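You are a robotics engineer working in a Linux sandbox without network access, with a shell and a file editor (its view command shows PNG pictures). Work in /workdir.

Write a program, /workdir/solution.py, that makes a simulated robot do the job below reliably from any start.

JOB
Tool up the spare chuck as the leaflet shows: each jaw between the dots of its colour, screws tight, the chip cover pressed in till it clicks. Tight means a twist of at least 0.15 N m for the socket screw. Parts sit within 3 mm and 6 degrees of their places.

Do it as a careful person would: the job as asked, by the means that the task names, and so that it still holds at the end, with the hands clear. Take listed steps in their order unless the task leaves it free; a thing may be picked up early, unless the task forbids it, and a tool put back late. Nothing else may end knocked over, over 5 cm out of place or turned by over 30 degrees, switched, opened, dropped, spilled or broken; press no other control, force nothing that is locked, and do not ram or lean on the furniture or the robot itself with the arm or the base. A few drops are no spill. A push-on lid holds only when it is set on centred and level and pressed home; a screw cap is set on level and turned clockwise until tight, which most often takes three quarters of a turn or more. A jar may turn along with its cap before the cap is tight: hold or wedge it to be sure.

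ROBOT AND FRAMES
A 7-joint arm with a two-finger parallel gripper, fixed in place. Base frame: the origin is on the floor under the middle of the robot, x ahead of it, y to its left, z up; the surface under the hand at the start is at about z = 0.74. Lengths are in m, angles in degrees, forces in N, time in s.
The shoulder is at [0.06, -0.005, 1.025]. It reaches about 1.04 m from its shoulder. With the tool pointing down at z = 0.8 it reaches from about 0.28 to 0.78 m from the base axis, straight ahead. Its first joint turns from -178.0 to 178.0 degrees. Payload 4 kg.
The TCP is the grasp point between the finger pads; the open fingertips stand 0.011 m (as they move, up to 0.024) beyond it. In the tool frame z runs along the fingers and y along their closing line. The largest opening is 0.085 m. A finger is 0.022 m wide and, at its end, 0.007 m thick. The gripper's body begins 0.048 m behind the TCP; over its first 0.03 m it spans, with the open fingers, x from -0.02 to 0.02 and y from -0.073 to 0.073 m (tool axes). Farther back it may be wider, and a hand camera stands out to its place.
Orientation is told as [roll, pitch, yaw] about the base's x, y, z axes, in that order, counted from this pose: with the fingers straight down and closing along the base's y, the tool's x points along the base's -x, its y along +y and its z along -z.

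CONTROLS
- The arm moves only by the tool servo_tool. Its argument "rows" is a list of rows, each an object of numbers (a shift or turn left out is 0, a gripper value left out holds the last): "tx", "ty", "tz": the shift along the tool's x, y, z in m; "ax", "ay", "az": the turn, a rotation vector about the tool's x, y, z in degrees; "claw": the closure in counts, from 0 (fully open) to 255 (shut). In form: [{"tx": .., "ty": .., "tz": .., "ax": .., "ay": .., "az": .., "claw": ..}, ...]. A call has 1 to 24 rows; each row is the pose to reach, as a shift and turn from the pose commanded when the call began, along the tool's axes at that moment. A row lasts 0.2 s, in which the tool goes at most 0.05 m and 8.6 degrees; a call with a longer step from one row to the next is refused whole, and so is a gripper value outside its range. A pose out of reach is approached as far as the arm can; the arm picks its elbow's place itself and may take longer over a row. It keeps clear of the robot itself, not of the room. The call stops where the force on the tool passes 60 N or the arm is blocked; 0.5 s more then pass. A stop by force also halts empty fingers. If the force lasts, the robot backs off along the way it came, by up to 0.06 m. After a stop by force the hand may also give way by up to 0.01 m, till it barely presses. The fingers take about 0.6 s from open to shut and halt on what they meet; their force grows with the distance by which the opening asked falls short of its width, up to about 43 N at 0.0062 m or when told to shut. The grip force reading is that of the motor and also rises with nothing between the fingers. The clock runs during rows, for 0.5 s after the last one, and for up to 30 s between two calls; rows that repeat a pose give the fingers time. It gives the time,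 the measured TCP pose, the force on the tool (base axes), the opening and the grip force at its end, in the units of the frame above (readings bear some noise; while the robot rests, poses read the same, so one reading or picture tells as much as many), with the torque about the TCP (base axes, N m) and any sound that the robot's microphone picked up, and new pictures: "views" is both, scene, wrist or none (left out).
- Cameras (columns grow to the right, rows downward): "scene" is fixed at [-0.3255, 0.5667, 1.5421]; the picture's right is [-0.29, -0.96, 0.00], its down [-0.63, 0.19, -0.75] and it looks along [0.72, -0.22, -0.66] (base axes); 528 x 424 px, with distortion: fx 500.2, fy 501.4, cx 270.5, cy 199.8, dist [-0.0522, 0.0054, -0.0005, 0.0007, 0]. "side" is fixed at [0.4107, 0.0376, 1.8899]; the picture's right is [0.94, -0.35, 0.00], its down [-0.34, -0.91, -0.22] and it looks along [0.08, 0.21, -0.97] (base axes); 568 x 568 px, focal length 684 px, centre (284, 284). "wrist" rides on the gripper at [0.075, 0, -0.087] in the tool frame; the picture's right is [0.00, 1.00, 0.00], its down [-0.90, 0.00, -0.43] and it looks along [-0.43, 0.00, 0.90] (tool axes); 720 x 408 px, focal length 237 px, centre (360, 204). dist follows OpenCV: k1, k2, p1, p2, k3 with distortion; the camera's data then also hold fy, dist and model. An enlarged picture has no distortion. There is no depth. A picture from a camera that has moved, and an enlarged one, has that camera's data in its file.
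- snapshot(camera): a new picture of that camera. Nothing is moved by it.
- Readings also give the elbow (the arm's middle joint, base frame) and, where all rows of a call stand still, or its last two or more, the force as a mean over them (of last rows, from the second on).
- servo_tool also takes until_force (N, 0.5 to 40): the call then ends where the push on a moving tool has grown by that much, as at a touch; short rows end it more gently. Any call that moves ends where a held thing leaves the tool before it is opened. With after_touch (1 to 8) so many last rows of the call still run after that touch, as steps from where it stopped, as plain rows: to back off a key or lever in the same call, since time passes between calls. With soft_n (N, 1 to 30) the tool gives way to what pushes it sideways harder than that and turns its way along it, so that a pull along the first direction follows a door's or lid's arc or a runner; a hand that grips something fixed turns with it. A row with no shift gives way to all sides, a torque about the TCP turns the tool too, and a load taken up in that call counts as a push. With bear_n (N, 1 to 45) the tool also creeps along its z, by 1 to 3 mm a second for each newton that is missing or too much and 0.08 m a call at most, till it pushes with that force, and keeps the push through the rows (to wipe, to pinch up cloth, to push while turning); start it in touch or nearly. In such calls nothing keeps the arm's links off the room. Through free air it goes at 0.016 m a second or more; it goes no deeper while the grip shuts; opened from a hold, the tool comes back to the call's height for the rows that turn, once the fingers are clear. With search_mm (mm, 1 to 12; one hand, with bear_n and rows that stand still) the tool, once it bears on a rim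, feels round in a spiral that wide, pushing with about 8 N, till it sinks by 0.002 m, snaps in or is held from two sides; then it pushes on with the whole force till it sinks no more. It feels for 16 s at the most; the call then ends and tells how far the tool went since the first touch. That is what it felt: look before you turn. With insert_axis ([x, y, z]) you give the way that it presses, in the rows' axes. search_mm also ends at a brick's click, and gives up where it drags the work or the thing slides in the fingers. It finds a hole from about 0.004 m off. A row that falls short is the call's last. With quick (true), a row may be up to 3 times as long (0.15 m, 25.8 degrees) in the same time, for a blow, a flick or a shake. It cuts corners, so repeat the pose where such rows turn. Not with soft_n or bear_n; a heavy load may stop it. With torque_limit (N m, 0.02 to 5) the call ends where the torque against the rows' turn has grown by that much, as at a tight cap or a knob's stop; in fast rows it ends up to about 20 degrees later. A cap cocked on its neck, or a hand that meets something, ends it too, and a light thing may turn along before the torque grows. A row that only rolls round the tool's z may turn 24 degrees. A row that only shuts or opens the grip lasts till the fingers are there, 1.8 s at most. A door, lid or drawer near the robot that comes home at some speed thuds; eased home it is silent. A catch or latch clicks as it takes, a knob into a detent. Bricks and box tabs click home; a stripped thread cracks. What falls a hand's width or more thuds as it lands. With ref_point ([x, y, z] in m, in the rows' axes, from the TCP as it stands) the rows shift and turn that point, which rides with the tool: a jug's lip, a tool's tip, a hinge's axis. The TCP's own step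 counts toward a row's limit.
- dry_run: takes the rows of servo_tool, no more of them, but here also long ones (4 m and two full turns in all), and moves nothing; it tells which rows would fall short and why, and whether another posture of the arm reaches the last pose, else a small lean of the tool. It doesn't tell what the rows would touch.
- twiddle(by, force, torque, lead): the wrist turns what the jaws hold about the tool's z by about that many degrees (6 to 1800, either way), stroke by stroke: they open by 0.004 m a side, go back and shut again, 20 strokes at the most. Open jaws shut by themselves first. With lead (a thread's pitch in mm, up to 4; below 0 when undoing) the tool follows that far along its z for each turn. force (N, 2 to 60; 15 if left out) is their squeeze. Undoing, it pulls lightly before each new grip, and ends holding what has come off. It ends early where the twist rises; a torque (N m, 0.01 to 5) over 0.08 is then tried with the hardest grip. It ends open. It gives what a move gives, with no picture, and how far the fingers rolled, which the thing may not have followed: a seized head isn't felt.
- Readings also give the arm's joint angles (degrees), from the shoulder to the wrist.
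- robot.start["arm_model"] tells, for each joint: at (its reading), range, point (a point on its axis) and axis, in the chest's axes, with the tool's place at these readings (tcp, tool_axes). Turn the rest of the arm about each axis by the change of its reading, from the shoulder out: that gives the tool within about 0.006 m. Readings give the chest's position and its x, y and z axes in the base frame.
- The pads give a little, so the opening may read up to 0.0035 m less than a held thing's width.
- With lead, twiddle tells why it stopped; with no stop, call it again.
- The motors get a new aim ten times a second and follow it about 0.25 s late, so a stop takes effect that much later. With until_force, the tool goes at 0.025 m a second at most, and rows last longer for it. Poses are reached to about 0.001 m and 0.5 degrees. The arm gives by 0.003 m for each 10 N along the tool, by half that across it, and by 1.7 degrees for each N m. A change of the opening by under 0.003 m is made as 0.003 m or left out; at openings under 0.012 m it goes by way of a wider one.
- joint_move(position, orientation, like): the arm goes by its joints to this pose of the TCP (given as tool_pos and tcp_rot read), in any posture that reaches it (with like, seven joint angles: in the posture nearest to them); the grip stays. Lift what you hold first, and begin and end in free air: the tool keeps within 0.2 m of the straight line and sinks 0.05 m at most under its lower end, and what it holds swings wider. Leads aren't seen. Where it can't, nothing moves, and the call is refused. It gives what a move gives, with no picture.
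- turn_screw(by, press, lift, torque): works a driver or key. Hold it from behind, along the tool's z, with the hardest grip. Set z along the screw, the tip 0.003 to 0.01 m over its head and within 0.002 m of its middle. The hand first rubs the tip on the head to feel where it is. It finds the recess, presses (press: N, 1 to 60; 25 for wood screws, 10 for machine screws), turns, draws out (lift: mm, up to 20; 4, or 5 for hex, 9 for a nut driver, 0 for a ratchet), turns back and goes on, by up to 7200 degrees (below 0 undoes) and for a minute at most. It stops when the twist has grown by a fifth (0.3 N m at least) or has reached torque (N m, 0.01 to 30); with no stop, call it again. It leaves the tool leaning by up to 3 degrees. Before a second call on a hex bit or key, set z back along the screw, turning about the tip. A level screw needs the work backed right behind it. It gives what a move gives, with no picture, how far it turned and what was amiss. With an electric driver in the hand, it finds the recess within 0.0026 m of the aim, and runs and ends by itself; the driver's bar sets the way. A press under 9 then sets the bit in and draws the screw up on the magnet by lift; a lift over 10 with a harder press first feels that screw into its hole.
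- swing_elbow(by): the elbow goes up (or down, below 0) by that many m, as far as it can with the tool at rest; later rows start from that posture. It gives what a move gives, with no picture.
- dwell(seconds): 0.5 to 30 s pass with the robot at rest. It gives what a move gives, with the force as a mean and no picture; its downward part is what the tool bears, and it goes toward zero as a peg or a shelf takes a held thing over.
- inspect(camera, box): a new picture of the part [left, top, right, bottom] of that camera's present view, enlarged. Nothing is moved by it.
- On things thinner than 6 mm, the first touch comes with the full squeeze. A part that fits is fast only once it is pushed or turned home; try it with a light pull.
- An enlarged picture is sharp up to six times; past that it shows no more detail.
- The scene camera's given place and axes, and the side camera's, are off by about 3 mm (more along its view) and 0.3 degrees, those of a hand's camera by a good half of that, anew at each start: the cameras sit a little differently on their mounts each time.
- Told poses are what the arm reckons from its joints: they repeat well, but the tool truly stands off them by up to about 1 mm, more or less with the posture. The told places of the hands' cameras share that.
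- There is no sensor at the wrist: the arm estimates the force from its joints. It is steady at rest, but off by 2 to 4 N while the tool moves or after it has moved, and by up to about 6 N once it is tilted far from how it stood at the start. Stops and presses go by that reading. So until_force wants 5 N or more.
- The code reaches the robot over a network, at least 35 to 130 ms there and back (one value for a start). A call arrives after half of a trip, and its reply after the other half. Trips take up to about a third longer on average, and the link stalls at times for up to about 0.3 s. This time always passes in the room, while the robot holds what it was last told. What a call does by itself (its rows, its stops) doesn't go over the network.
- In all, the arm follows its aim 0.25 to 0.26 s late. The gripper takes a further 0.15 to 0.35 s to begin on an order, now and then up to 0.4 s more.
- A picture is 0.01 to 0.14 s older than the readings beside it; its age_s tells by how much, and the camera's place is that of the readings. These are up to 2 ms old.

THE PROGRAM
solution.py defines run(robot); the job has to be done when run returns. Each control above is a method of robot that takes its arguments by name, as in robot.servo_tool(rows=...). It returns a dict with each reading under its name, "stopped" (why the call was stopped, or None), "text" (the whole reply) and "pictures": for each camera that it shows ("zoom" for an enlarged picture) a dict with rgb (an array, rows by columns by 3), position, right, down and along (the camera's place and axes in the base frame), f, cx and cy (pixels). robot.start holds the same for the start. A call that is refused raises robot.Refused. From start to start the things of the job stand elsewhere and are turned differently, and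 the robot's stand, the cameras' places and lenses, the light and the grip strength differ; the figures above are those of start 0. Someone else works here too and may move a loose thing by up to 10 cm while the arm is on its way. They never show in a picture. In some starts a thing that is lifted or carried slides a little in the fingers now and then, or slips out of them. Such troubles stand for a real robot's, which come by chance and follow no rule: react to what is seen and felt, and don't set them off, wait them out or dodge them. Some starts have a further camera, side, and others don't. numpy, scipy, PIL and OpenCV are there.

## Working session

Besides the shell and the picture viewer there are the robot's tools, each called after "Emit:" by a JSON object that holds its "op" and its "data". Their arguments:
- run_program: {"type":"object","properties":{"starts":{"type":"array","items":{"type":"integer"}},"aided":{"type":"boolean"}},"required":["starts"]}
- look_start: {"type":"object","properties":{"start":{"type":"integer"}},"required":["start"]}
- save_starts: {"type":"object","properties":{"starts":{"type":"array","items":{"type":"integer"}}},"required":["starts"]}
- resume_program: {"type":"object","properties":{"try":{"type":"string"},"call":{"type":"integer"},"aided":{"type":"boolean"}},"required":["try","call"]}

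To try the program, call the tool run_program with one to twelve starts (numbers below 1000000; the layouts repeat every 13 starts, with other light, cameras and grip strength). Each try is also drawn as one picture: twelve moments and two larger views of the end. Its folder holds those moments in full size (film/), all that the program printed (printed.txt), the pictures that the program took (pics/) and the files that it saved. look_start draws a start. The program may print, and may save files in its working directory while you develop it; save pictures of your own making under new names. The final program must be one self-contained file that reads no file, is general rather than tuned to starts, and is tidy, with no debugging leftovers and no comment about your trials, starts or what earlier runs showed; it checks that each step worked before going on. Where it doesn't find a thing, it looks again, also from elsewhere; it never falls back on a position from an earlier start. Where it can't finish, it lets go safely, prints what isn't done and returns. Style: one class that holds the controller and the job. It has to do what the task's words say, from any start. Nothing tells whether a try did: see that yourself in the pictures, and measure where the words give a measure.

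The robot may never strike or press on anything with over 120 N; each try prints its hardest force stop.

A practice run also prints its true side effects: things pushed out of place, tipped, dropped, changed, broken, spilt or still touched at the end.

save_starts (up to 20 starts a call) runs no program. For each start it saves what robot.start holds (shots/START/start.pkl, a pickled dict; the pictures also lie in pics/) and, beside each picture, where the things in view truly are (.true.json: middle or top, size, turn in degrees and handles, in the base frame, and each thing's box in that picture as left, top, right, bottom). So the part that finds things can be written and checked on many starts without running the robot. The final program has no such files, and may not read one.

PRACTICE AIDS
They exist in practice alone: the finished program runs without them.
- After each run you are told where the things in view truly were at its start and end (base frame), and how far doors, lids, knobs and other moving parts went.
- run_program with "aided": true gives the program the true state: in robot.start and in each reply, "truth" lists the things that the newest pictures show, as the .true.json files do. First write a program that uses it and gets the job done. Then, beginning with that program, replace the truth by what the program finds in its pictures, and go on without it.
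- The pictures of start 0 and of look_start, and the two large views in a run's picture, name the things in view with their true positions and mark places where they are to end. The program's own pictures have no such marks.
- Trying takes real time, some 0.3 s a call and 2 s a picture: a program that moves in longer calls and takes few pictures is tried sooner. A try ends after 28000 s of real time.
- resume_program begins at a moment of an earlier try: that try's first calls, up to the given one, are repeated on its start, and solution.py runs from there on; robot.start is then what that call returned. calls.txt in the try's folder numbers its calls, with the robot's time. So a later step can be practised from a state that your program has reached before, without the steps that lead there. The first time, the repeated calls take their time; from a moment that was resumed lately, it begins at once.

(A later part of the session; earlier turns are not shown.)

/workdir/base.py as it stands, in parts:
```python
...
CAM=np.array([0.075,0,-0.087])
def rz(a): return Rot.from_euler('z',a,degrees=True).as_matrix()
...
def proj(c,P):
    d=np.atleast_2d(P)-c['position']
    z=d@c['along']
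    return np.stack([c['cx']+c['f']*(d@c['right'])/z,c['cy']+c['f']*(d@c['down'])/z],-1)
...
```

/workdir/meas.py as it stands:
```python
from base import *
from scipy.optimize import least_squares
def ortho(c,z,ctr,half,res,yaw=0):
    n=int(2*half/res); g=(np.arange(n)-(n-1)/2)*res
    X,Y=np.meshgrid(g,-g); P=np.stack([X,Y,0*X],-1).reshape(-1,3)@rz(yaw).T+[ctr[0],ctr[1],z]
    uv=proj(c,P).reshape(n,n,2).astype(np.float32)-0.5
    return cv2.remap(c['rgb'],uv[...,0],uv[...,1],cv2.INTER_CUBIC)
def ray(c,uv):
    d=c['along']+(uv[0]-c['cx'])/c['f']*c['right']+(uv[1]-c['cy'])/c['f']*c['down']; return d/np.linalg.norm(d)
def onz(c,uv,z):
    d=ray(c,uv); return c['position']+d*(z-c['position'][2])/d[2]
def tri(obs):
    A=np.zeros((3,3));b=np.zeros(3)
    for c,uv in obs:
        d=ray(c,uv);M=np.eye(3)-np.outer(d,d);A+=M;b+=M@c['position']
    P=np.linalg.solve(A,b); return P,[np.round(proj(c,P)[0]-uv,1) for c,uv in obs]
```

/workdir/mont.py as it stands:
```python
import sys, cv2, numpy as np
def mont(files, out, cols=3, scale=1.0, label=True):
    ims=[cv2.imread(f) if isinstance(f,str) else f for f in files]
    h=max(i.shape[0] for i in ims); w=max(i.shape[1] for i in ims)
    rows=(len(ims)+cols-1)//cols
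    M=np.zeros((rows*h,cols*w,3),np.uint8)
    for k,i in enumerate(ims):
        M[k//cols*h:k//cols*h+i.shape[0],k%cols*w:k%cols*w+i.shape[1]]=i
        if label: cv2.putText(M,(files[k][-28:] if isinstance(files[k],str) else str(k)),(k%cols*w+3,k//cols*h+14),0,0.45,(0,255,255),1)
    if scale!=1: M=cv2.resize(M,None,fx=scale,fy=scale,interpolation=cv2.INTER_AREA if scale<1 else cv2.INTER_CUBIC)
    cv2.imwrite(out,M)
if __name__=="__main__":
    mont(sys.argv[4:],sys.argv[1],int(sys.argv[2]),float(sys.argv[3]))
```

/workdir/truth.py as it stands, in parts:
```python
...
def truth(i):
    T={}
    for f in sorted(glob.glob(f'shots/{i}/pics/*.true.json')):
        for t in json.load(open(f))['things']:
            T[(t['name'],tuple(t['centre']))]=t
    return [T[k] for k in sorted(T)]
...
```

```bash
cd /workdir; python3 - <<'E'
from meas import *
from mont import mont
L=pickle.load(open('runs/005_start0/log.pkl','rb'))
print([(i,l['tag']) for i,l in enumerate(L)])
for l in L[:6]:
    c=l['pic']; print(np.round(l['R'].T@(c['position']-l['p']),4),np.round(l['R'].T@c['along'],4),np.round(l['R'].T@c['right'],4),c['f'],c['cx'],c['cy'])
ims=[L[i]['pic']['rgb'][...,::-1] for i in (6,7,8,15,19,20,25,26,30)]
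mont(ims,'/tmp/a.png',3,.9)
ims=[]
for l in L:
    if l['tag']=='hand':
        c=l['pic'];R=l['R']; res=.0006; 
        X,Y=np.meshgrid((np.arange(400)-200)*res,(np.arange(440)-380)*res)
        ax=R[:,1] if len(ims)<3 else R[:,0]
        P=l['p']+X[...,None]*ax+Y[...,None]*R[:,2]
        uv=proj(c,P.reshape(-1,3)).reshape(440,400,2).astype(np.float32)-.5
        im=cv2.remap(c['rgb'],uv[...,0],uv[...,1],cv2.INTER_CUBIC)[...,::-1]
        im=(255*(im/255.)**.55).astype(np.uint8).copy()
        for k in range(-12,13,2):
            for j in range(-22,4,2): cv2.circle(im,(int(200+k*.01/res),int(380+j*.01/res)),1,(0,255,0) if k and j else (0,0,255),-1)
        ims.append(im)
mont(ims,'/tmp/b.png',4,1.2)
E
```

```text
[(0, 'chuck'), (1, 'chuck'), (2, 'chuck'), (3, 'chuck'), (4, 'chuck'), (5, 'chuck'), (6, 'detail'), (7, 'detail'), (8, 'detail'), (9, 'detail'), (10, 'detail'), (11, 'detail'), (12, 'detail'), (13, 'detail'), (14, 'detail'), (15, 'chuckside'), (16, 'jaw'), (17, 'jaw'), (18, 'jaw'), (19, 'cover'), (20, 'cover'), (21, 'key'), (22, 'key'), (23, 'screw'), (24, 'screw'), (25, 'post'), (26, 'post'), (27, 'holder'), (28, 'holder'), (29, 'holder'), (30, 'scr'), (31, 'hand'), (32, 'fing'), (33, 'hand'), (34, 'fing'), (35, 'hand'), (36, 'fing'), (37, 'hand'), (38, 'fing')]
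[ 0.0744 -0.0003 -0.087 ] [-4.312e-01 -4.000e-04  9.023e-01] [-5.e-04  1.e+00  2.e-04] 494.5 361.0 282.3
[ 0.0741  0.0008 -0.087 ] [-0.4302  0.002   0.9028] [ 0.      0.9999 -0.0022] 493.2 361.0 283.1
[ 0.0754  0.0009 -0.0872] [-4.296e-01  9.000e-04  9.030e-01] [-0.001   1.     -0.0015] 493.1 360.0 281.0
[ 0.0758  0.0004 -0.0868] [-4.294e-01 -1.000e-04  9.031e-01] [7.e-04 1.e+00 3.e-04] 495.8 360.0 282.5
[ 0.0759 -0.0005 -0.087 ] [-4.298e-01 -9.000e-04  9.030e-01] [1.0e-04 1.0e+00 1.2e-03] 494.5 359.0 282.3
[ 0.0752 -0.001  -0.0868] [-4.313e-01 -9.000e-04  9.022e-01] [-7.e-04  1.e+00  7.e-04] 494.5 361.0 282.3
```

View /tmp/a.png

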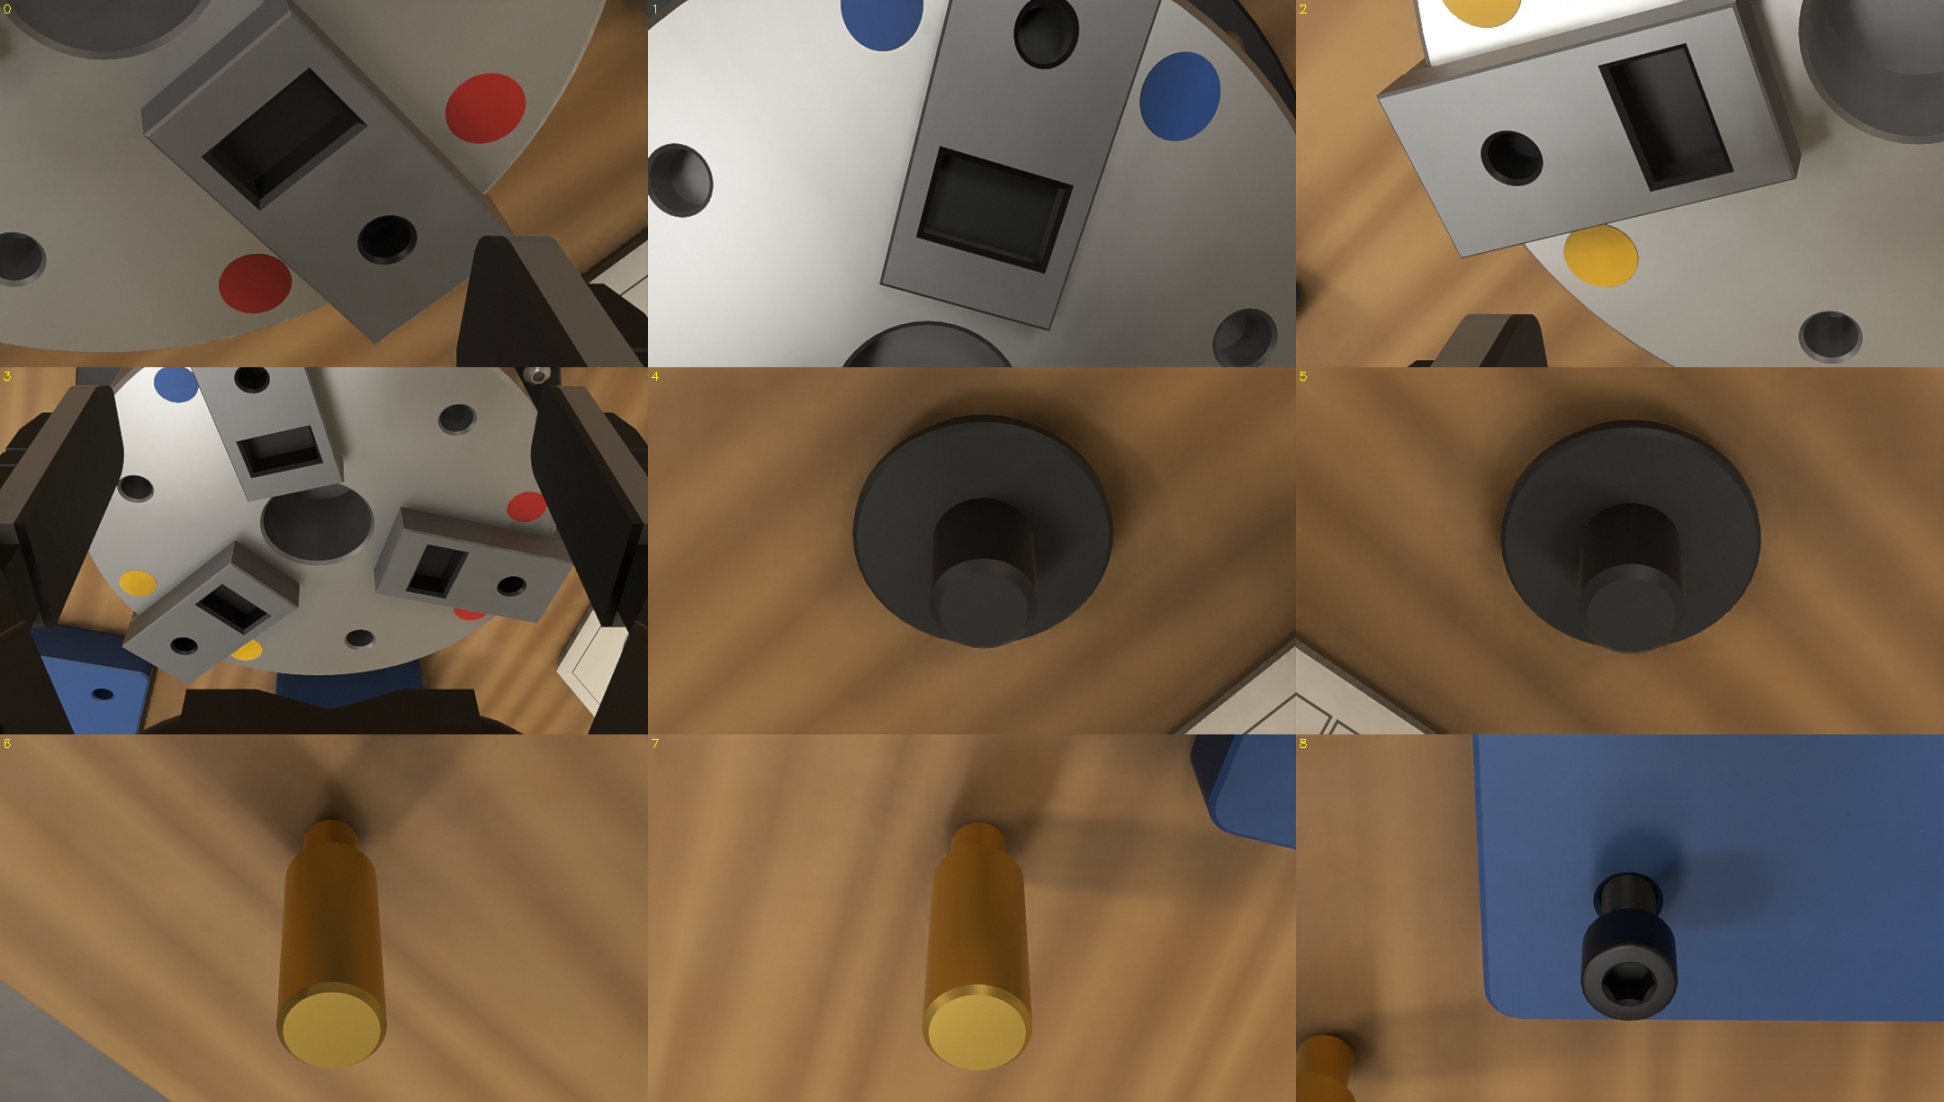

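View /tmp/b.png

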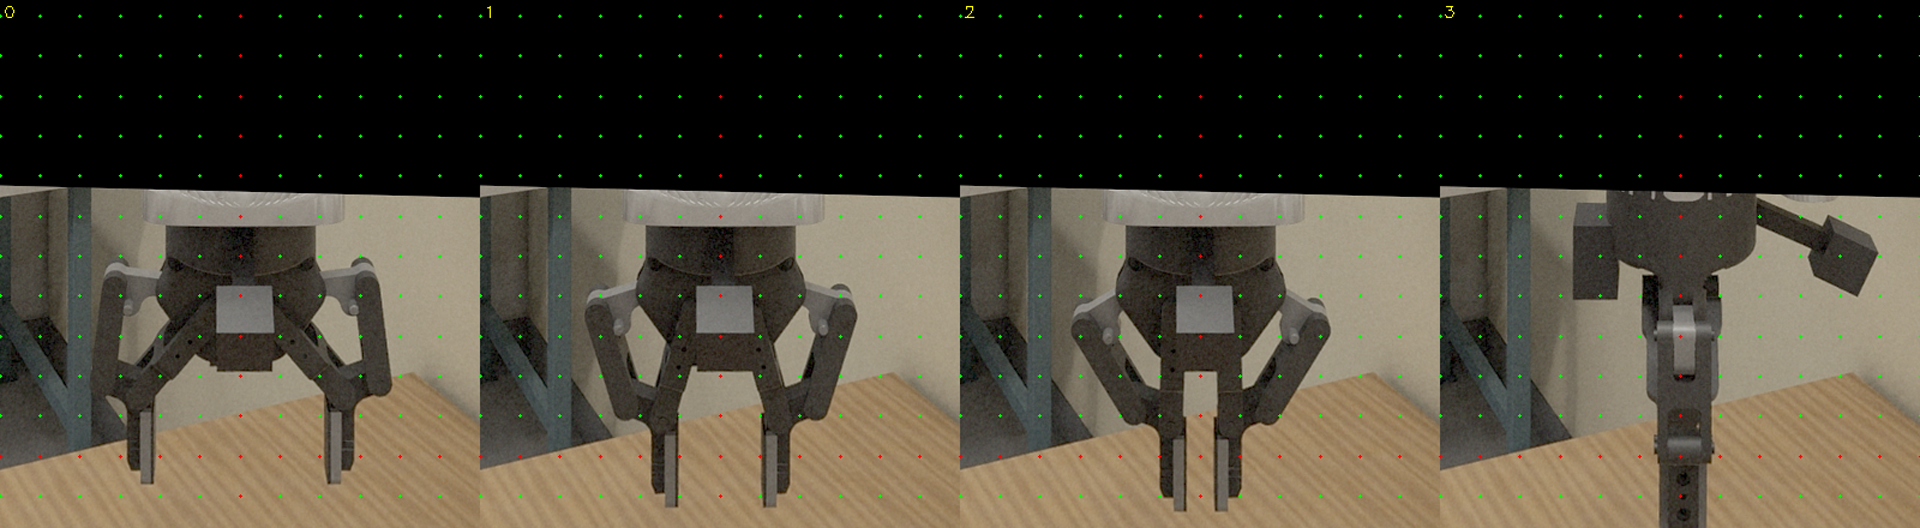

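```bash
cd /workdir; cat > fit0.py <<'E'
from meas import *
from scipy.ndimage import map_coordinates
from mont import mont
A0=np.radians(25.5)
RC0=np.array([[0,1,0],[-np.cos(A0),0,-np.sin(A0)],[-np.sin(A0),0,np.cos(A0)]]).T
def camof(l,he,mode='tool'):
    c=dict(l['pic'])
    if mode=='tool':
        R=l['R']@Rot.from_rotvec(he[3:]).as_matrix()@RC0; c['position']=l['p']+l['R']@(CAM+he[:3])
    else:
        Rc=np.stack([c['right'],c['down'],c['along']],1); Rt=Rc@RC0.T
        R=Rt@Rot.from_rotvec(he[3:]).as_matrix()@RC0; c['position']=c['position']+Rt@he[:3]
    c['right'],c['down'],c['along']=R.T; return c
def circ(c,r,z,n=24):
    a=np.arange(n)*2*np.pi/n
    return np.c_[c[0]+r*np.cos(a),c[1]+r*np.sin(a),z+0*a],np.c_[-np.sin(a),np.cos(a),0*a]
def line(a,b,n=8):
    a=np.array(a,float);b=np.array(b,float);t=(np.arange(n)+.5)[:,None]/n*.8+.1
    return a+t*(b-a),np.tile((b-a)/np.linalg.norm(b-a),(n,1))
def rect(x0,x1,y,z,n=6):
    C=[(x0,-y,z),(x1,-y,z),(x1,y,z),(x0,y,z)]
    return cat([line(C[i],C[(i+1)%4],n) for i in range(4)])
def cat(L): return np.concatenate([l[0] for l in L]),np.concatenate([l[1] for l in L])
def search(c,P,T,rng,sig=1.0):
    if 'g' not in c: c['g']=cv2.GaussianBlur(np.sqrt(c['rgb'].astype(np.float32)),(0,0),sig)
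    uv=proj(c,P); t=proj(c,P+1e-4*T)-uv; t/=np.linalg.norm(t,axis=1)[:,None]; n=np.c_[t[:,1],-t[:,0]]
    s=np.arange(-rng-1,rng+1.01,.5); S=(uv[:,None]+s[None,:,None]*n[:,None]-.5).astype(np.float32)
    V=sum(cv2.remap(c['g'],S[...,0]+np.float32(k)*t[:,:1].astype(np.float32),S[...,1]+np.float32(k)*t[:,1:].astype(np.float32),cv2.INTER_LINEAR) for k in (-1.5,0,1.5))/3
    G=np.linalg.norm(V[:,2:]-V[:,:-2],axis=2); s=s[1:-1]
    k=np.argmax((G*np.exp(-.5*(s/rng)**2))[:,1:-1],1)+1; i=np.arange(len(k)); a,b,d=G[i,k-1],G[i,k],G[i,k+1]
    off=s[k]+.25*np.clip((a-d)/np.minimum(a-2*b+d,-1e-6),-1,1)
    ok=(b>.12)&(uv[:,0]>rng+3)&(uv[:,0]<717-rng)&(uv[:,1]>rng+3)&(uv[:,1]<405-rng)&(b>=a)&(b>=d)
    return uv+off[:,None]*n,n,ok
def draw(c,P,s=1):
    im=cv2.resize(c['rgb'][...,::-1],None,fx=s,fy=s,interpolation=cv2.INTER_CUBIC).copy()
    for u,v in proj(c,P): 
        if abs(u)<5000 and abs(v)<5000: cv2.circle(im,(int((u*s-.5)*16),int((v*s-.5)*16)),14,(0,255,0),-1,cv2.LINE_AA,4)
    return im
def bundle(views,model,x,free,rngs,mode='tool',scale=.5):
    x=dict(x)
    he=lambda x:np.array([x['h%d'%i] for i in range(6)])*1e-3
    for rng in rngs:
        M=[]
        for k,l in enumerate(views):
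            c=camof(l,he(x),mode); P,T=model(x,c,k); M.append(search(c,P,T,rng))
        def f(v):
            y=dict(x); y.update(zip(free,v)); o=[]
            for k,(l,(q,n,ok)) in enumerate(zip(views,M)):
                c=camof(l,he(y),mode); o.append((((proj(c,model(y,c,k)[0])-q)*n).sum(1))[ok])
            return np.concatenate(o)
        r=least_squares(f,[x[k] for k in free],loss='cauchy',f_scale=max(scale,rng/6),max_nfev=8); x.update(zip(free,r.x))
    print('med',np.median(abs(r.fun)).round(3),len(r.fun),{k:round(float(x[k]),2) for k in free})
    return x,[draw(camof(l,he(x),mode),model(x,camof(l,he(x),mode),k)[0]) for k,l in enumerate(views)]
E
python3 - <<'E'
from fit0 import *
L=pickle.load(open('runs/005_start0/log.pkl','rb'))
ims=[]
for i,z in ((0,.811),(3,.821)):
    im=ortho(L[i]['pic'],z,[.51,.36],.1,.00025)[...,::-1].copy()
    for k in range(0,800,40):
        for j in range(0,800,40): cv2.circle(im,(k,j),1,(0,255,0),-1)
    ims.append(im)
mont(ims,'/tmp/a.png',2)
E
```

```text
(no output)
```

View /tmp/a.png

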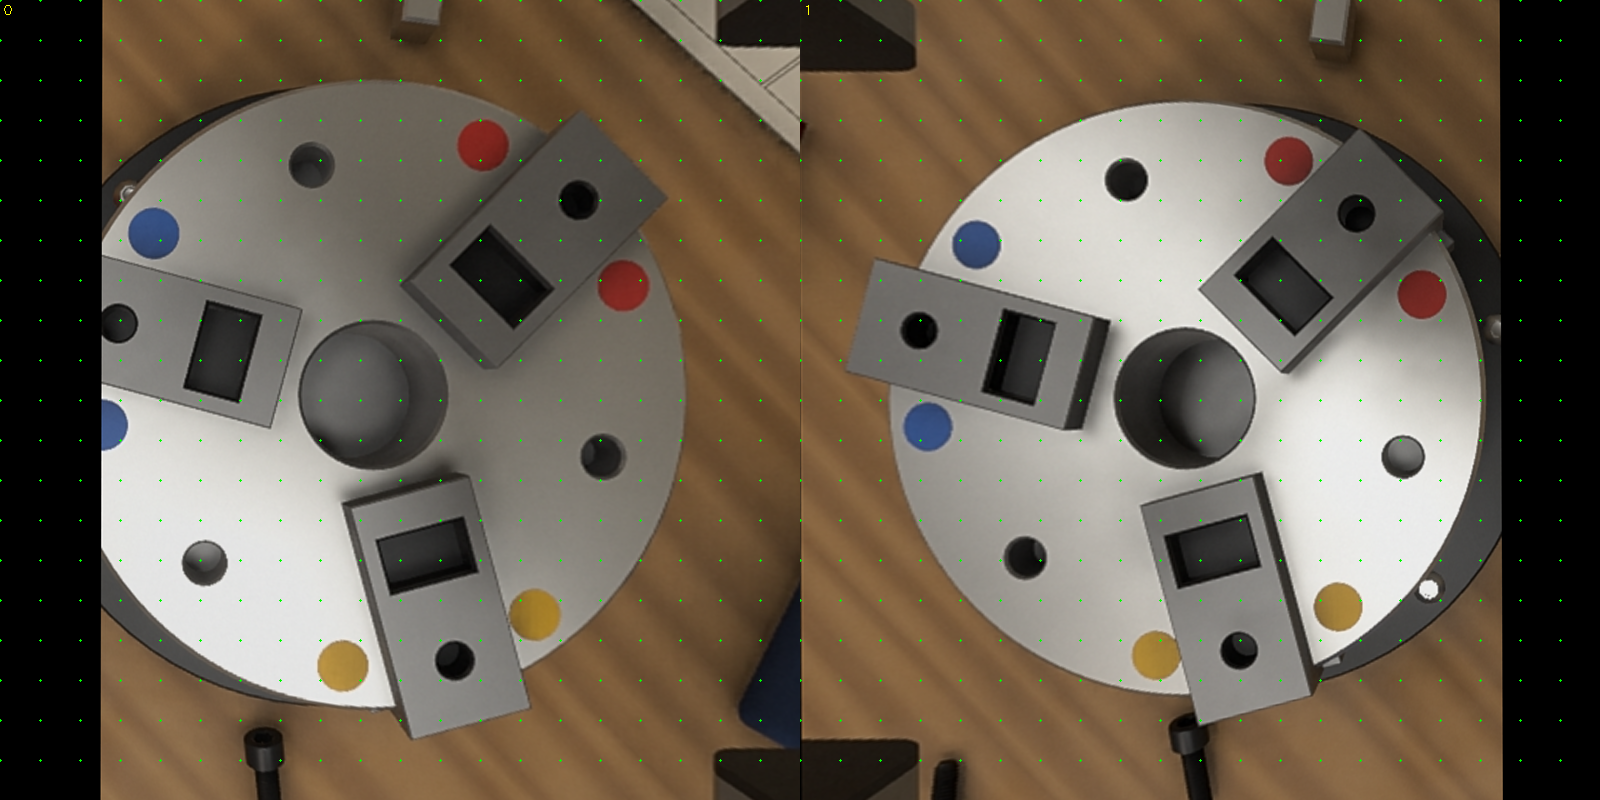

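```bash
cd /workdir; cat > /tmp/f1.py <<'E'
import sys; sys.path.insert(0,'/workdir')
from fit0 import *
L=pickle.load(open('runs/005_start0/log.pkl','rb'))
def model(x,c,k):
    one=cat([circ((x['dx'],x['dy']),x['dr'],0,16),circ((x['dx'],-x['dy']),x['dr'],0,16),circ((x['pr']*.5,x['pr']*.8660254),x['prr'],0,16),
        circ((x['sx'],0),x['sr'],x['mz'],16),rect(x['k0'],x['k1'],x['ky'],x['mz']),rect(x['m0'],x['m1'],x['my'],x['mz'])])
    P,T=cat([(one[0]@rz(a).T,one[1]@rz(a).T) for a in (0,120,240)]+[circ((0,0),x['br'],0,36),circ((0,0),x['R'],0,48)])
    R=rz(x['yaw'])
    return (P@R.T+[x['x'],x['y'],x['z']])/1000,T@R.T
x=dict(x=505,y=361,z=812,yaw=45,dx=61,dy=24,dr=6,pr=58,prr=5.5,sx=64,sr=4.7,mz=10,k0=31,k1=44.5,ky=11,m0=23,m1=80,my=14.5,br=18,R=76,h0=0,h1=0,h2=0,h3=0,h4=0,h5=0)
for mode in ('tool','cam'):
    y,_=bundle(L[:6],model,x,['x','y','z','yaw','h0','h1'],[14,10,6],mode)
    y,_=bundle(L[:6],model,y,[k for k in x if k!='h2'],[8,5,3],mode)
    y,ims=bundle(L[:16],model,y,[k for k in x if k!='h2'],[6,4,3,2],mode)
mont([ims[i] for i in (0,3,6,7,8,15)],'/tmp/a.png',3,.9)
E
python3 /tmp/f1.py
```

```text
med 0.833 2192 {'x': 502.31, 'y': 361.15, 'z': 816.82, 'yaw': 44.97, 'h0': -1.33, 'h1': -0.33}
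med 0.183 2152 {'x': 501.73, 'y': 362.41, 'z': 796.5, 'yaw': 36.73, 'dx': 67.95, 'dy': 26.54, 'dr': 6.76, 'pr': 63.66, 'prr': 5.97, 'sx': 70.05, 'sr': 4.89, 'mz': 10.59, 'k0': 35.08, 'k1': 49.83, 'ky': 11.61, 'm0': 25.47, 'm1': 86.64, 'my': 15.9, 'br': 20.0, 'R': 83.45, 'h0': 4.28, 'h1': 8.74, 'h3': -0.93, 'h4': -0.39, 'h5': 143.71}
med 0.174 2185 {'x': 501.88, 'y': 362.38, 'z': 800.13, 'yaw': 36.64, 'dx': 66.89, 'dy': 26.14, 'dr': 6.65, 'pr': 62.69, 'prr': 5.87, 'sx': 68.95, 'sr': 4.81, 'mz': 10.44, 'k0': 34.54, 'k1': 49.05, 'ky': 11.4, 'm0': 25.06, 'm1': 85.27, 'my': 15.69, 'br': 19.66, 'R': 82.14, 'h0': 3.75, 'h1': 8.97, 'h3': 0.17, 'h4': -2.84, 'h5': 145.26}
med 0.853 2169 {'x': 503.46, 'y': 360.83, 'z': 816.87, 'yaw': 44.96, 'h0': -1.53, 'h1': -0.43}
med 0.167 2169 {'x': 501.43, 'y': 360.13, 'z': 766.06, 'yaw': 50.34, 'dx': 77.41, 'dy': 30.24, 'dr': 7.69, 'pr': 72.53, 'prr': 6.8, 'sx': 79.78, 'sr': 5.56, 'mz': 12.07, 'k0': 39.96, 'k1': 56.73, 'ky': 13.21, 'm0': 29.07, 'm1': 98.68, 'my': 18.14, 'br': 22.78, 'R': 95.06, 'h0': 13.29, 'h1': -7.77, 'h3': -1.23, 'h4': -0.43, 'h5': -93.99}
med 0.151 2098 {'x': 501.33, 'y': 360.12, 'z': 763.91, 'yaw': 50.34, 'dx': 78.07, 'dy': 30.49, 'dr': 7.76, 'pr': 73.12, 'prr': 6.85, 'sx': 80.46, 'sr': 5.62, 'mz': 12.11, 'k0': 40.32, 'k1': 57.22, 'ky': 13.33, 'm0': 29.18, 'm1': 99.51, 'my': 18.31, 'br': 22.98, 'R': 95.83, 'h0': 13.75, 'h1': -7.98, 'h3': -1.79, 'h4': 0.09, 'h5': -94.17}
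```

View /tmp/a.png

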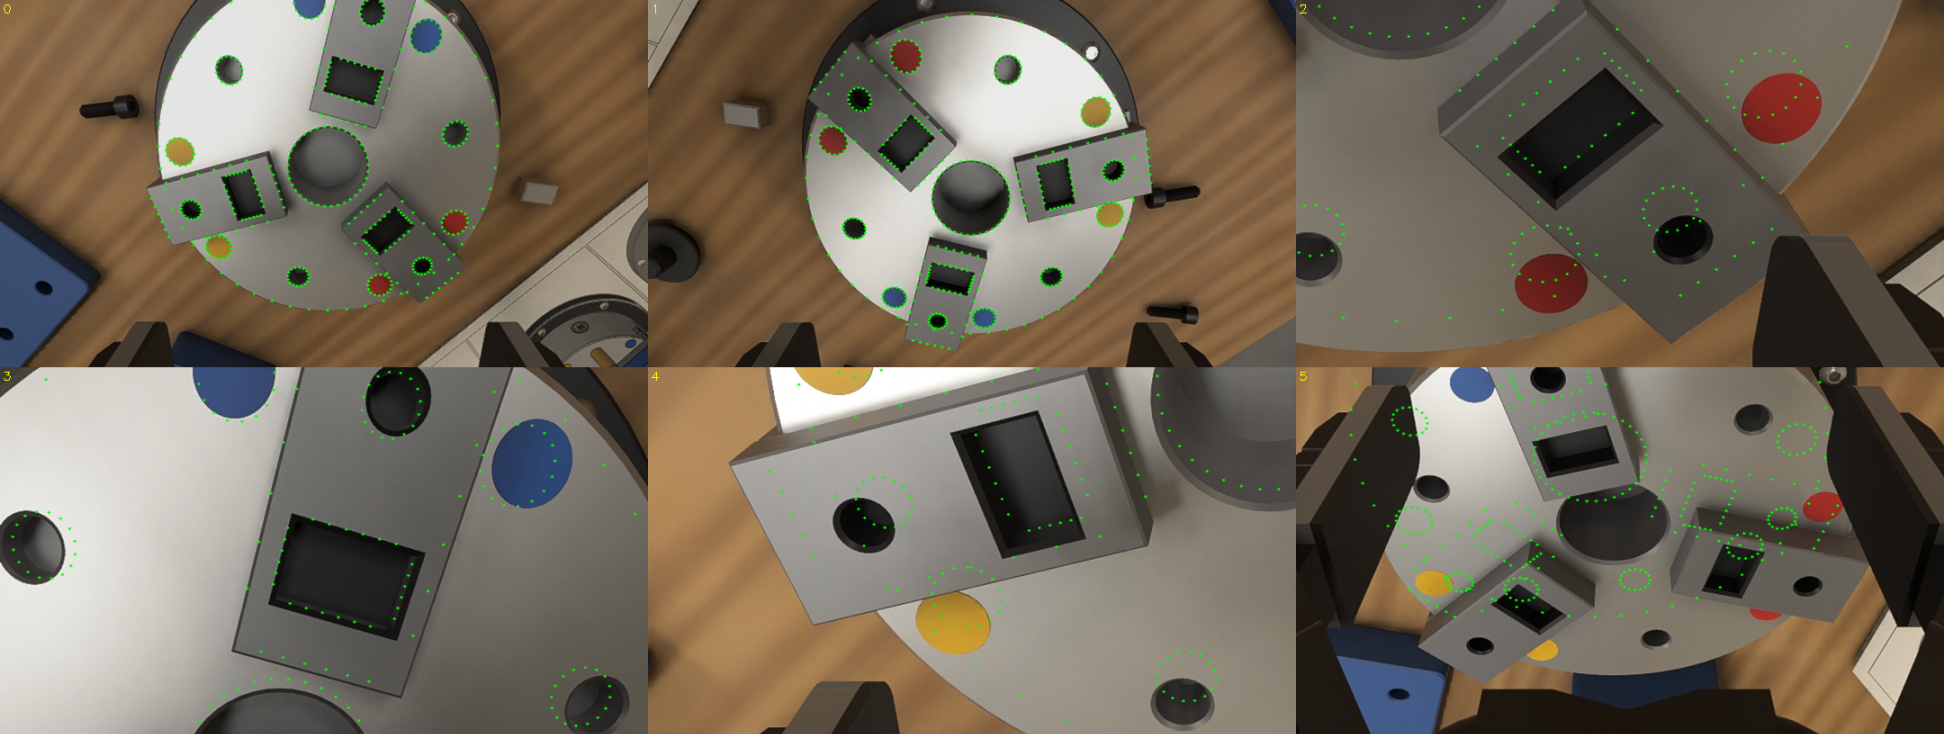

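```bash
cd /workdir; sed -i '/^for mode/,$d' /tmp/f1.py; cat >> /tmp/f1.py <<'E'
for mode in ('tool','cam'):
    y,_=bundle(L[:6],model,x,['x','y','yaw','h0','h1'],[14,10,6],mode)
    y,_=bundle(L[:6],model,y,[k for k in x if k not in('h2','z','h5')],[8,5,3],mode)
    y,ims=bundle(L[:16],model,y,[k for k in x if k!='h2'],[14,10,6,4,3,2],mode)
    pickle.dump(y,open(f'/tmp/he_{mode}.pkl','wb'))
    he=np.array([y['h%d'%i] for i in range(6)])*1e-3
    for k,l in enumerate(L[:16]):
        import io,contextlib
        with contextlib.redirect_stdout(io.StringIO()): z,_=bundle([l],model,y,['x','y','z','yaw'],[4,2],mode)
        print([round(float(z[a]-y[a]),2) for a in ('x','y','z','yaw')],end=' ')
    print()
E
python3 /tmp/f1.py
```

```text
med 1.675 1967 {'x': 502.08, 'y': 361.04, 'yaw': 44.97, 'h0': 0.03, 'h1': -0.37}
med 0.199 2076 {'x': 502.11, 'y': 361.14, 'yaw': 44.97, 'dx': 63.14, 'dy': 24.67, 'dr': 6.27, 'pr': 59.16, 'prr': 5.54, 'sx': 65.09, 'sr': 4.54, 'mz': 9.85, 'k0': 32.6, 'k1': 46.26, 'ky': 10.78, 'm0': 23.73, 'm1': 80.52, 'my': 14.76, 'br': 18.59, 'R': 77.54, 'h0': 0.33, 'h1': -0.57, 'h3': -1.1, 'h4': -0.91}
med 0.244 2752 {'x': 501.93, 'y': 361.1, 'z': 809.48, 'yaw': 45.02, 'dx': 63.91, 'dy': 24.97, 'dr': 6.42, 'pr': 59.89, 'prr': 5.69, 'sx': 65.92, 'sr': 4.7, 'mz': 9.97, 'k0': 32.96, 'k1': 46.92, 'ky': 10.98, 'm0': 24.14, 'm1': 81.41, 'my': 14.83, 'br': 18.86, 'R': 78.46, 'h0': 1.12, 'h1': -1.04, 'h3': -2.69, 'h4': -1.0, 'h5': -1.42}
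[0.12, 0.16, 0.16, 0.02] [-0.11, -0.07, 0.09, 0.01] [0.04, -0.0, -0.18, 0.05] [0.23, 0.06, 0.15, 0.0] [0.14, 0.08, 0.05, 0.02] [0.05, -0.02, 0.16, 0.03] [-0.11, -0.09, 0.05, 0.03] [-0.1, -0.09, -0.21, 0.04] [0.08, -0.17, -0.47, -0.05] [0.01, -0.03, 0.15, -0.01] [0.02, -0.05, -0.08, -0.02] [0.03, 0.01, 0.1, 0.01] [-0.08, -0.09, 0.16, -0.03] [-0.06, -0.05, 0.23, -0.0] [-0.17, 0.03, 0.13, 0.09] [-0.16, 0.08, 0.16, -0.06] 
med 1.692 1974 {'x': 503.19, 'y': 360.69, 'yaw': 44.97, 'h0': -0.15, 'h1': -0.46}
med 0.185 2136 {'x': 503.27, 'y': 360.82, 'yaw': 44.96, 'dx': 63.1, 'dy': 24.65, 'dr': 6.27, 'pr': 59.14, 'prr': 5.55, 'sx': 65.01, 'sr': 4.52, 'mz': 9.91, 'k0': 32.56, 'k1': 46.23, 'ky': 10.77, 'm0': 23.74, 'm1': 80.39, 'my': 14.75, 'br': 18.57, 'R': 77.49, 'h0': -0.06, 'h1': -0.52, 'h3': -0.44, 'h4': 0.01}
med 0.227 2807 {'x': 503.09, 'y': 360.78, 'z': 809.76, 'yaw': 44.93, 'dx': 63.81, 'dy': 24.93, 'dr': 6.44, 'pr': 59.85, 'prr': 5.72, 'sx': 65.83, 'sr': 4.73, 'mz': 9.98, 'k0': 32.9, 'k1': 46.87, 'ky': 10.96, 'm0': 24.04, 'm1': 81.28, 'my': 14.81, 'br': 18.86, 'R': 78.32, 'h0': 0.71, 'h1': -0.65, 'h3': -1.17, 'h4': -0.33, 'h5': 0.36}
[-0.11, 0.04, 0.21, -0.01] [0.27, 0.01, -0.0, -0.03] [0.08, 0.1, -0.12, -0.0] [-0.04, 0.1, -0.21, 0.03] [0.07, 0.05, -0.06, 0.01] [0.1, 0.04, -0.13, 0.0] [-0.07, -0.09, 0.18, 0.0] [-0.06, -0.04, -0.04, 0.02] [0.02, -0.09, -0.1, -0.05] [-0.0, -0.02, 0.17, 0.01] [-0.04, -0.02, -0.06, 0.01] [0.01, 0.02, 0.06, -0.02] [-0.06, -0.11, 0.16, 0.03] [-0.07, 0.07, -0.15, 0.07] [-0.08, 0.04, -0.03, 0.01] [-0.42, 0.22, 0.36, -0.07] 
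```

```bash
cd /workdir; cat > /tmp/f2.py <<'E'
import sys; sys.path.insert(0,'/workdir')
from fit0 import *
L=pickle.load(open('runs/005_start0/log.pkl','rb'))
y=pickle.load(open('/tmp/he_tool.pkl','rb')); H={k:v for k,v in y.items() if k[0]=='h'}
he=np.array([y['h%d'%i] for i in range(6)])*1e-3
ims=[L[i]['pic']['rgb'][...,::-1] for i in (16,17,18,21,22,24)]
im=ortho(camof(L[27],he),.76,[.611,.115],.09,.00044,-45)[...,::-1].copy()
im2=ortho(camof(L[29],he),.76,[.611,.115],.09,.00044,-45)[...,::-1].copy()
ims+=[im,im2,L[36]['pic']['rgb'][...,::-1]]
ims=[(255*(i/255.)**.7).astype(np.uint8) for i in ims]
mont(ims,'/tmp/a.png',3,.9)
import json
for i in (6,1000):
    from truth import truth
    print([t for t in truth(i) if t['name']=='leaflet'])
E
python3 /tmp/f2.py
```

```text
[{'name': 'leaflet', 'centre': [0.785, -0.106, 0.873], 'size': [0.42, 0.193, 0.265], 'yaw': -78.0, 'tilt': 0, 'foot_top_z': [0.74, 1.005], 'box': [256, 253, 529, 408]}]
[{'name': 'leaflet', 'centre': [0.795, 0.435, 0.873], 'size': [0.42, 0.193, 0.265], 'yaw': -48.0, 'tilt': 0, 'foot_top_z': [0.74, 1.005], 'box': [343, 219, 703, 408]}]
```

View /tmp/a.png

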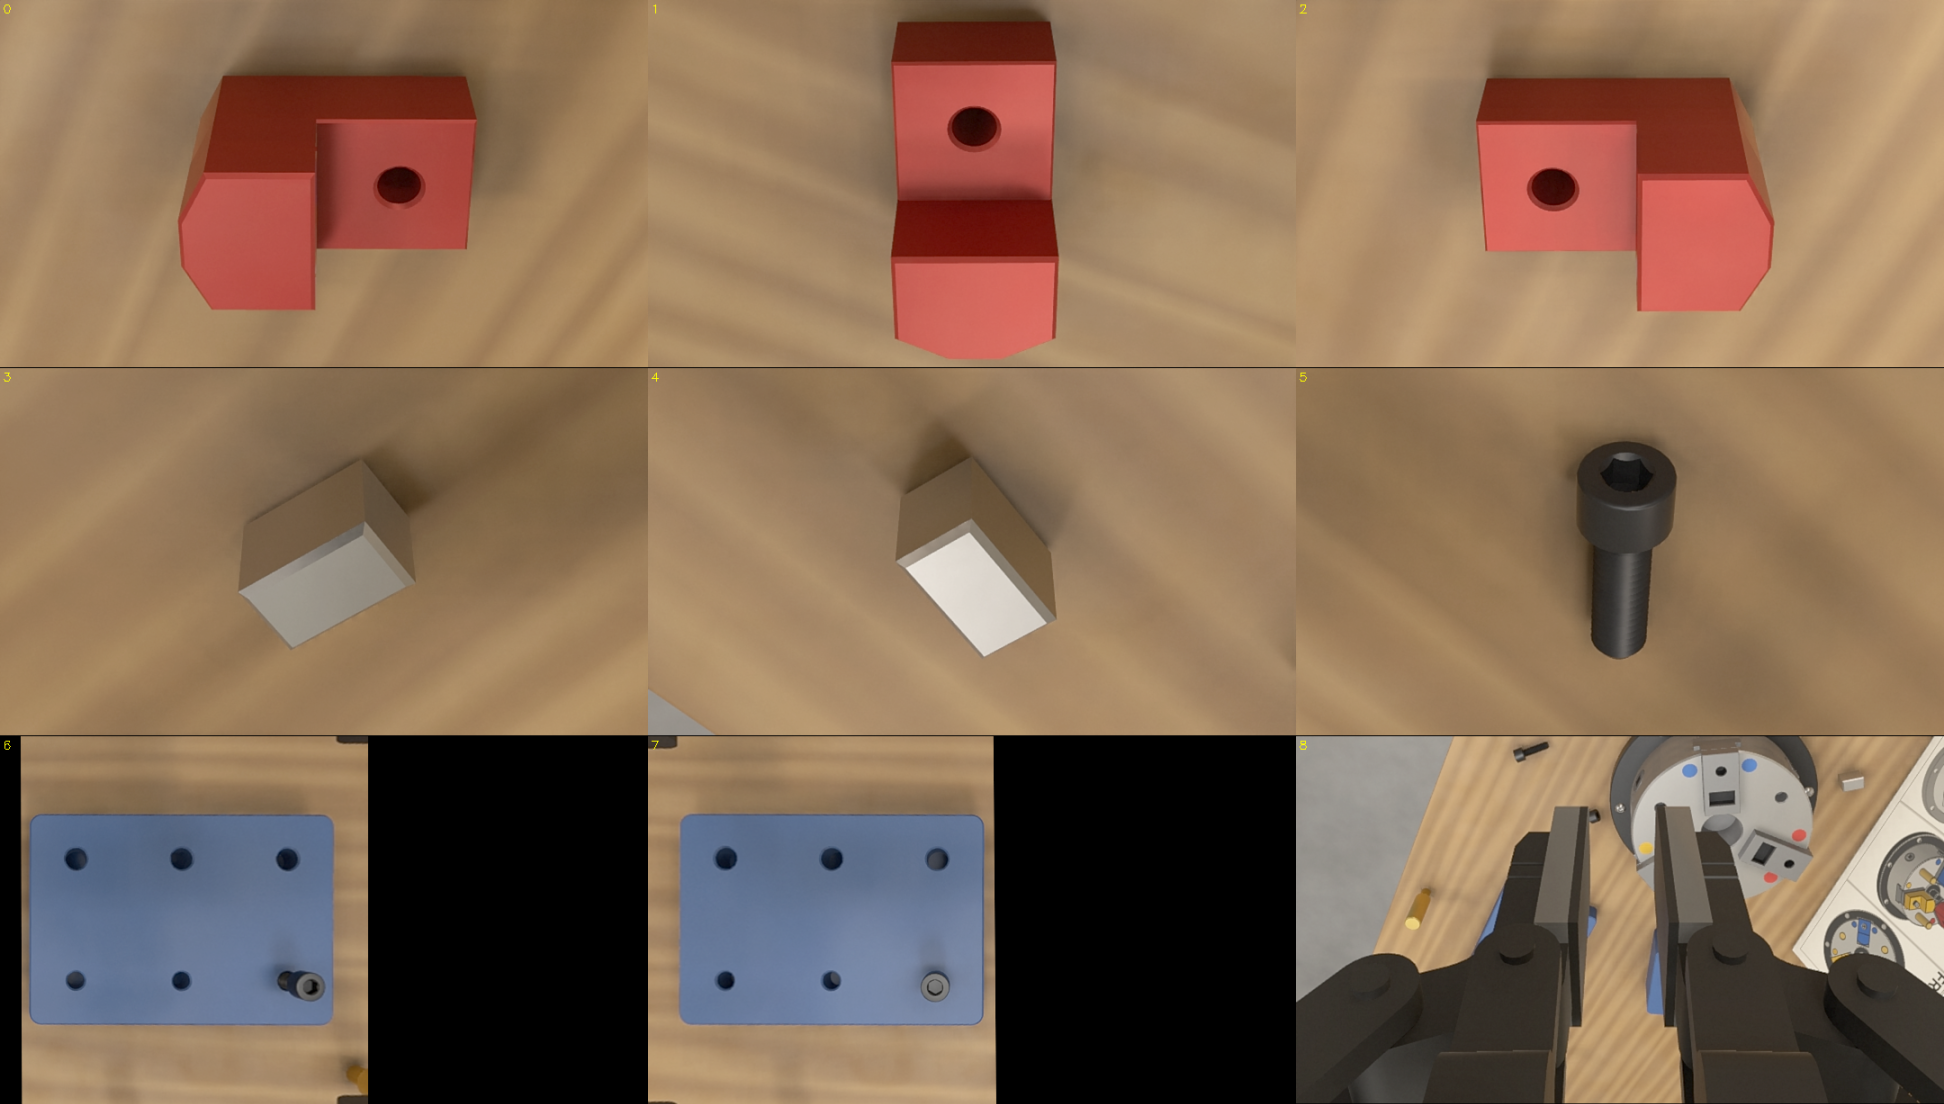

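```bash
cd /workdir; cat > /tmp/f3.py <<'E'
import sys; sys.path.insert(0,'/workdir')
from fit0 import *
L=pickle.load(open('runs/005_start0/log.pkl','rb'))
y=pickle.load(open('/tmp/he_tool.pkl','rb')); H={k:v for k,v in y.items() if k[0]=='h'}
def poly(C,n=8,close=True): return cat([line(C[i],C[(i+1)%len(C)],n) for i in range(len(C)-(not close))])
def fin(x,L):
    P,T=cat(L);R=rz(x['yaw']); return (P@R.T+[x['x'],x['y'],x['z']])/1000,T@R.T
def jaw(x,c,k):
    w=x['w'];ch=x['c'];a=x['a'];b=x['b'];r=x['r'];h=x['H'];l=x['l'];n=x['n'];m=x['m']
    E=[poly([(a+ch,-n,h),(m,-w+ch,h),(r-ch,-w+ch,h),(r-ch,w-ch,h),(m,w-ch,h),(a+ch,n,h)]),circ((0,0),x['hr'],l)]
    s=[1,0,-1][k]
    if s: E+=[line((m,s*w,x['e']),(b,s*w,x['e'])),line((m,s*w,h-ch),(r,s*w,h-ch)),line((r,s*w,l-ch),(b,s*w,l-ch)),line((b,s*w,0),(b,s*w,l)),line((b,-w,l-ch),(b,w,l-ch)),line((r,-s*w,l-ch),(b,-s*w,l-ch))]
    else: E+=[line((b,-w,x['e']),(b,w,x['e'])),line((b,-w,l-ch),(b,w,l-ch)),line((r,-w,l),(r,w,l)),line((r,-w,h-ch),(r,w,h-ch))]+[line((b,t*w,0),(b,t*w,l)) for t in (1,-1)]+[line((r,t*w,l-ch),(b,t*w,l-ch)) for t in (1,-1)]
    return fin(x,E)
x=dict(H,x=320+13*np.cos(np.radians(67)),y=439+13*np.sin(np.radians(67)),z=740,yaw=67,w=15,c=.6,a=-40,b=14,r=-16,H=36,l=18,n=5,m=-34,hr=5,e=0)
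x,_=bundle(L[16:19],jaw,x,['x','y','yaw'],[16,10,6])
x,ims=bundle(L[16:19],jaw,x,[k for k in x if k not in H and k!='z'],[10,6,4,2])
def rev(prof):
    def f(x,c,k):
        pr=prof(x); v=c['position']*1000-[x['x'],x['y'],x['z']]; az=np.arctan2(v[1],v[0]); E=[]
        for kind,*a in pr:
            if kind=='c':
                r,z,a0,a1=a; t=az+np.radians(np.linspace(a0,a1,16)); E.append((np.c_[r*np.cos(t),r*np.sin(t),z+0*t],np.c_[-np.sin(t),np.cos(t),0*t]))
            else:
                r,z0,z1=a; d=np.arccos(r/np.hypot(v[0],v[1]))
                E+=[line((r*np.cos(az+s*d),r*np.sin(az+s*d),z0),(r*np.cos(az+s*d),r*np.sin(az+s*d),z1)) for s in (1,-1)]
        return fin(dict(x,yaw=0),E)
    return f
post=rev(lambda x:[('c',x['rt'],x['H'],0,340),('c',x['R'],x['H1'],-80,80),('s',x['R'],14,48),('c',x['R'],x['H0'],-70,70),('s',x['r'],2,6),('c',x['r'],x['e'],-70,70)])
x=dict(H,x=622,y=-13,z=740,rt=7,H=51,R=8,H1=50,H0=12,r=5,e=1)
x,_=bundle(L[25:27],post,x,['x','y'],[16,10,6]); x,i=bundle(L[25:27],post,x,[k for k in x if k not in H and k!='z'],[10,6,4,2]); ims+=i[:1]
cov=rev(lambda x:[('c',x['rt'],x['H'],0,340),('c',x['r'],x['H1'],-80,80),('s',x['r'],18,28),('c',x['r'],x['H0'],-70,70),('c',x['R'],x['D0'],-85,85),('c',x['R1'],x['H0'],-80,80),('c',x['R1'],x['H0'],100,150),('c',x['R1'],x['H0'],-100,-150)])
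x=dict(H,x=443,y=562,z=740,rt=6.5,H=30,r=8,H1=28.5,H0=12,R=21,D0=9,R1=20.6)
x,_=bundle(L[19:21],cov,x,['x','y'],[16,10,6]); x,i=bundle(L[19:21],cov,x,[k for k in x if k not in H and k not in('z','R')],[12,8,6,4,2]); ims+=i[:1]
def key(x,c,k):
    a,b,ch,h=x['a'],x['b'],x['c'],x['H']
    E=[rect(-a+ch,a-ch,b-ch,h),rect(-a,a,b,h-x['d'])]
    return fin(x,E)
x=dict(H,x=259,y=334,z=740,yaw=35,a=6,b=10,c=.8,d=.8,H=16)
x,_=bundle(L[21:23],key,x,['x','y','yaw'],[16,10,6]); x,i=bundle(L[21:23],key,x,[k for k in x if k not in H and k!='z'],[6,4,2]); ims+=i[:1]
mont([(255*(i/255.)**.7).astype(np.uint8) for i in ims],'/tmp/a.png',3,.9)
E
python3 /tmp/f3.py
```

```text
med 0.993 328 {'x': 325.09, 'y': 451.49, 'yaw': 66.73}
med 0.331 229 {'x': 325.11, 'y': 452.01, 'yaw': 66.56, 'w': 14.83, 'c': 0.03, 'a': -40.27, 'b': 13.49, 'r': -16.22, 'H': 35.09, 'l': 17.13, 'n': 4.16, 'm': -34.87, 'hr': 4.59, 'e': 0.18}
med 1.139 131 {'x': 622.11, 'y': -12.98}
med 0.233 99 {'x': 622.25, 'y': -13.13, 'rt': 7.03, 'H': 50.25, 'R': 7.96, 'H1': 48.87, 'H0': 12.14, 'r': 5.02, 'e': 0.4}
med 1.866 181 {'x': 442.3, 'y': 562.06}
med 0.191 192 {'x': 442.44, 'y': 562.54, 'rt': 6.61, 'H': 29.41, 'r': 7.77, 'H1': 27.17, 'H0': 9.33, 'D0': 7.36, 'R1': 20.99}
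med 2.19 65 {'x': 258.49, 'y': 334.92, 'yaw': 34.59}
med 0.179 42 {'x': 258.58, 'y': 334.05, 'yaw': 34.72, 'a': 5.84, 'b': 9.97, 'c': 0.78, 'd': 1.47, 'H': 15.3}
```

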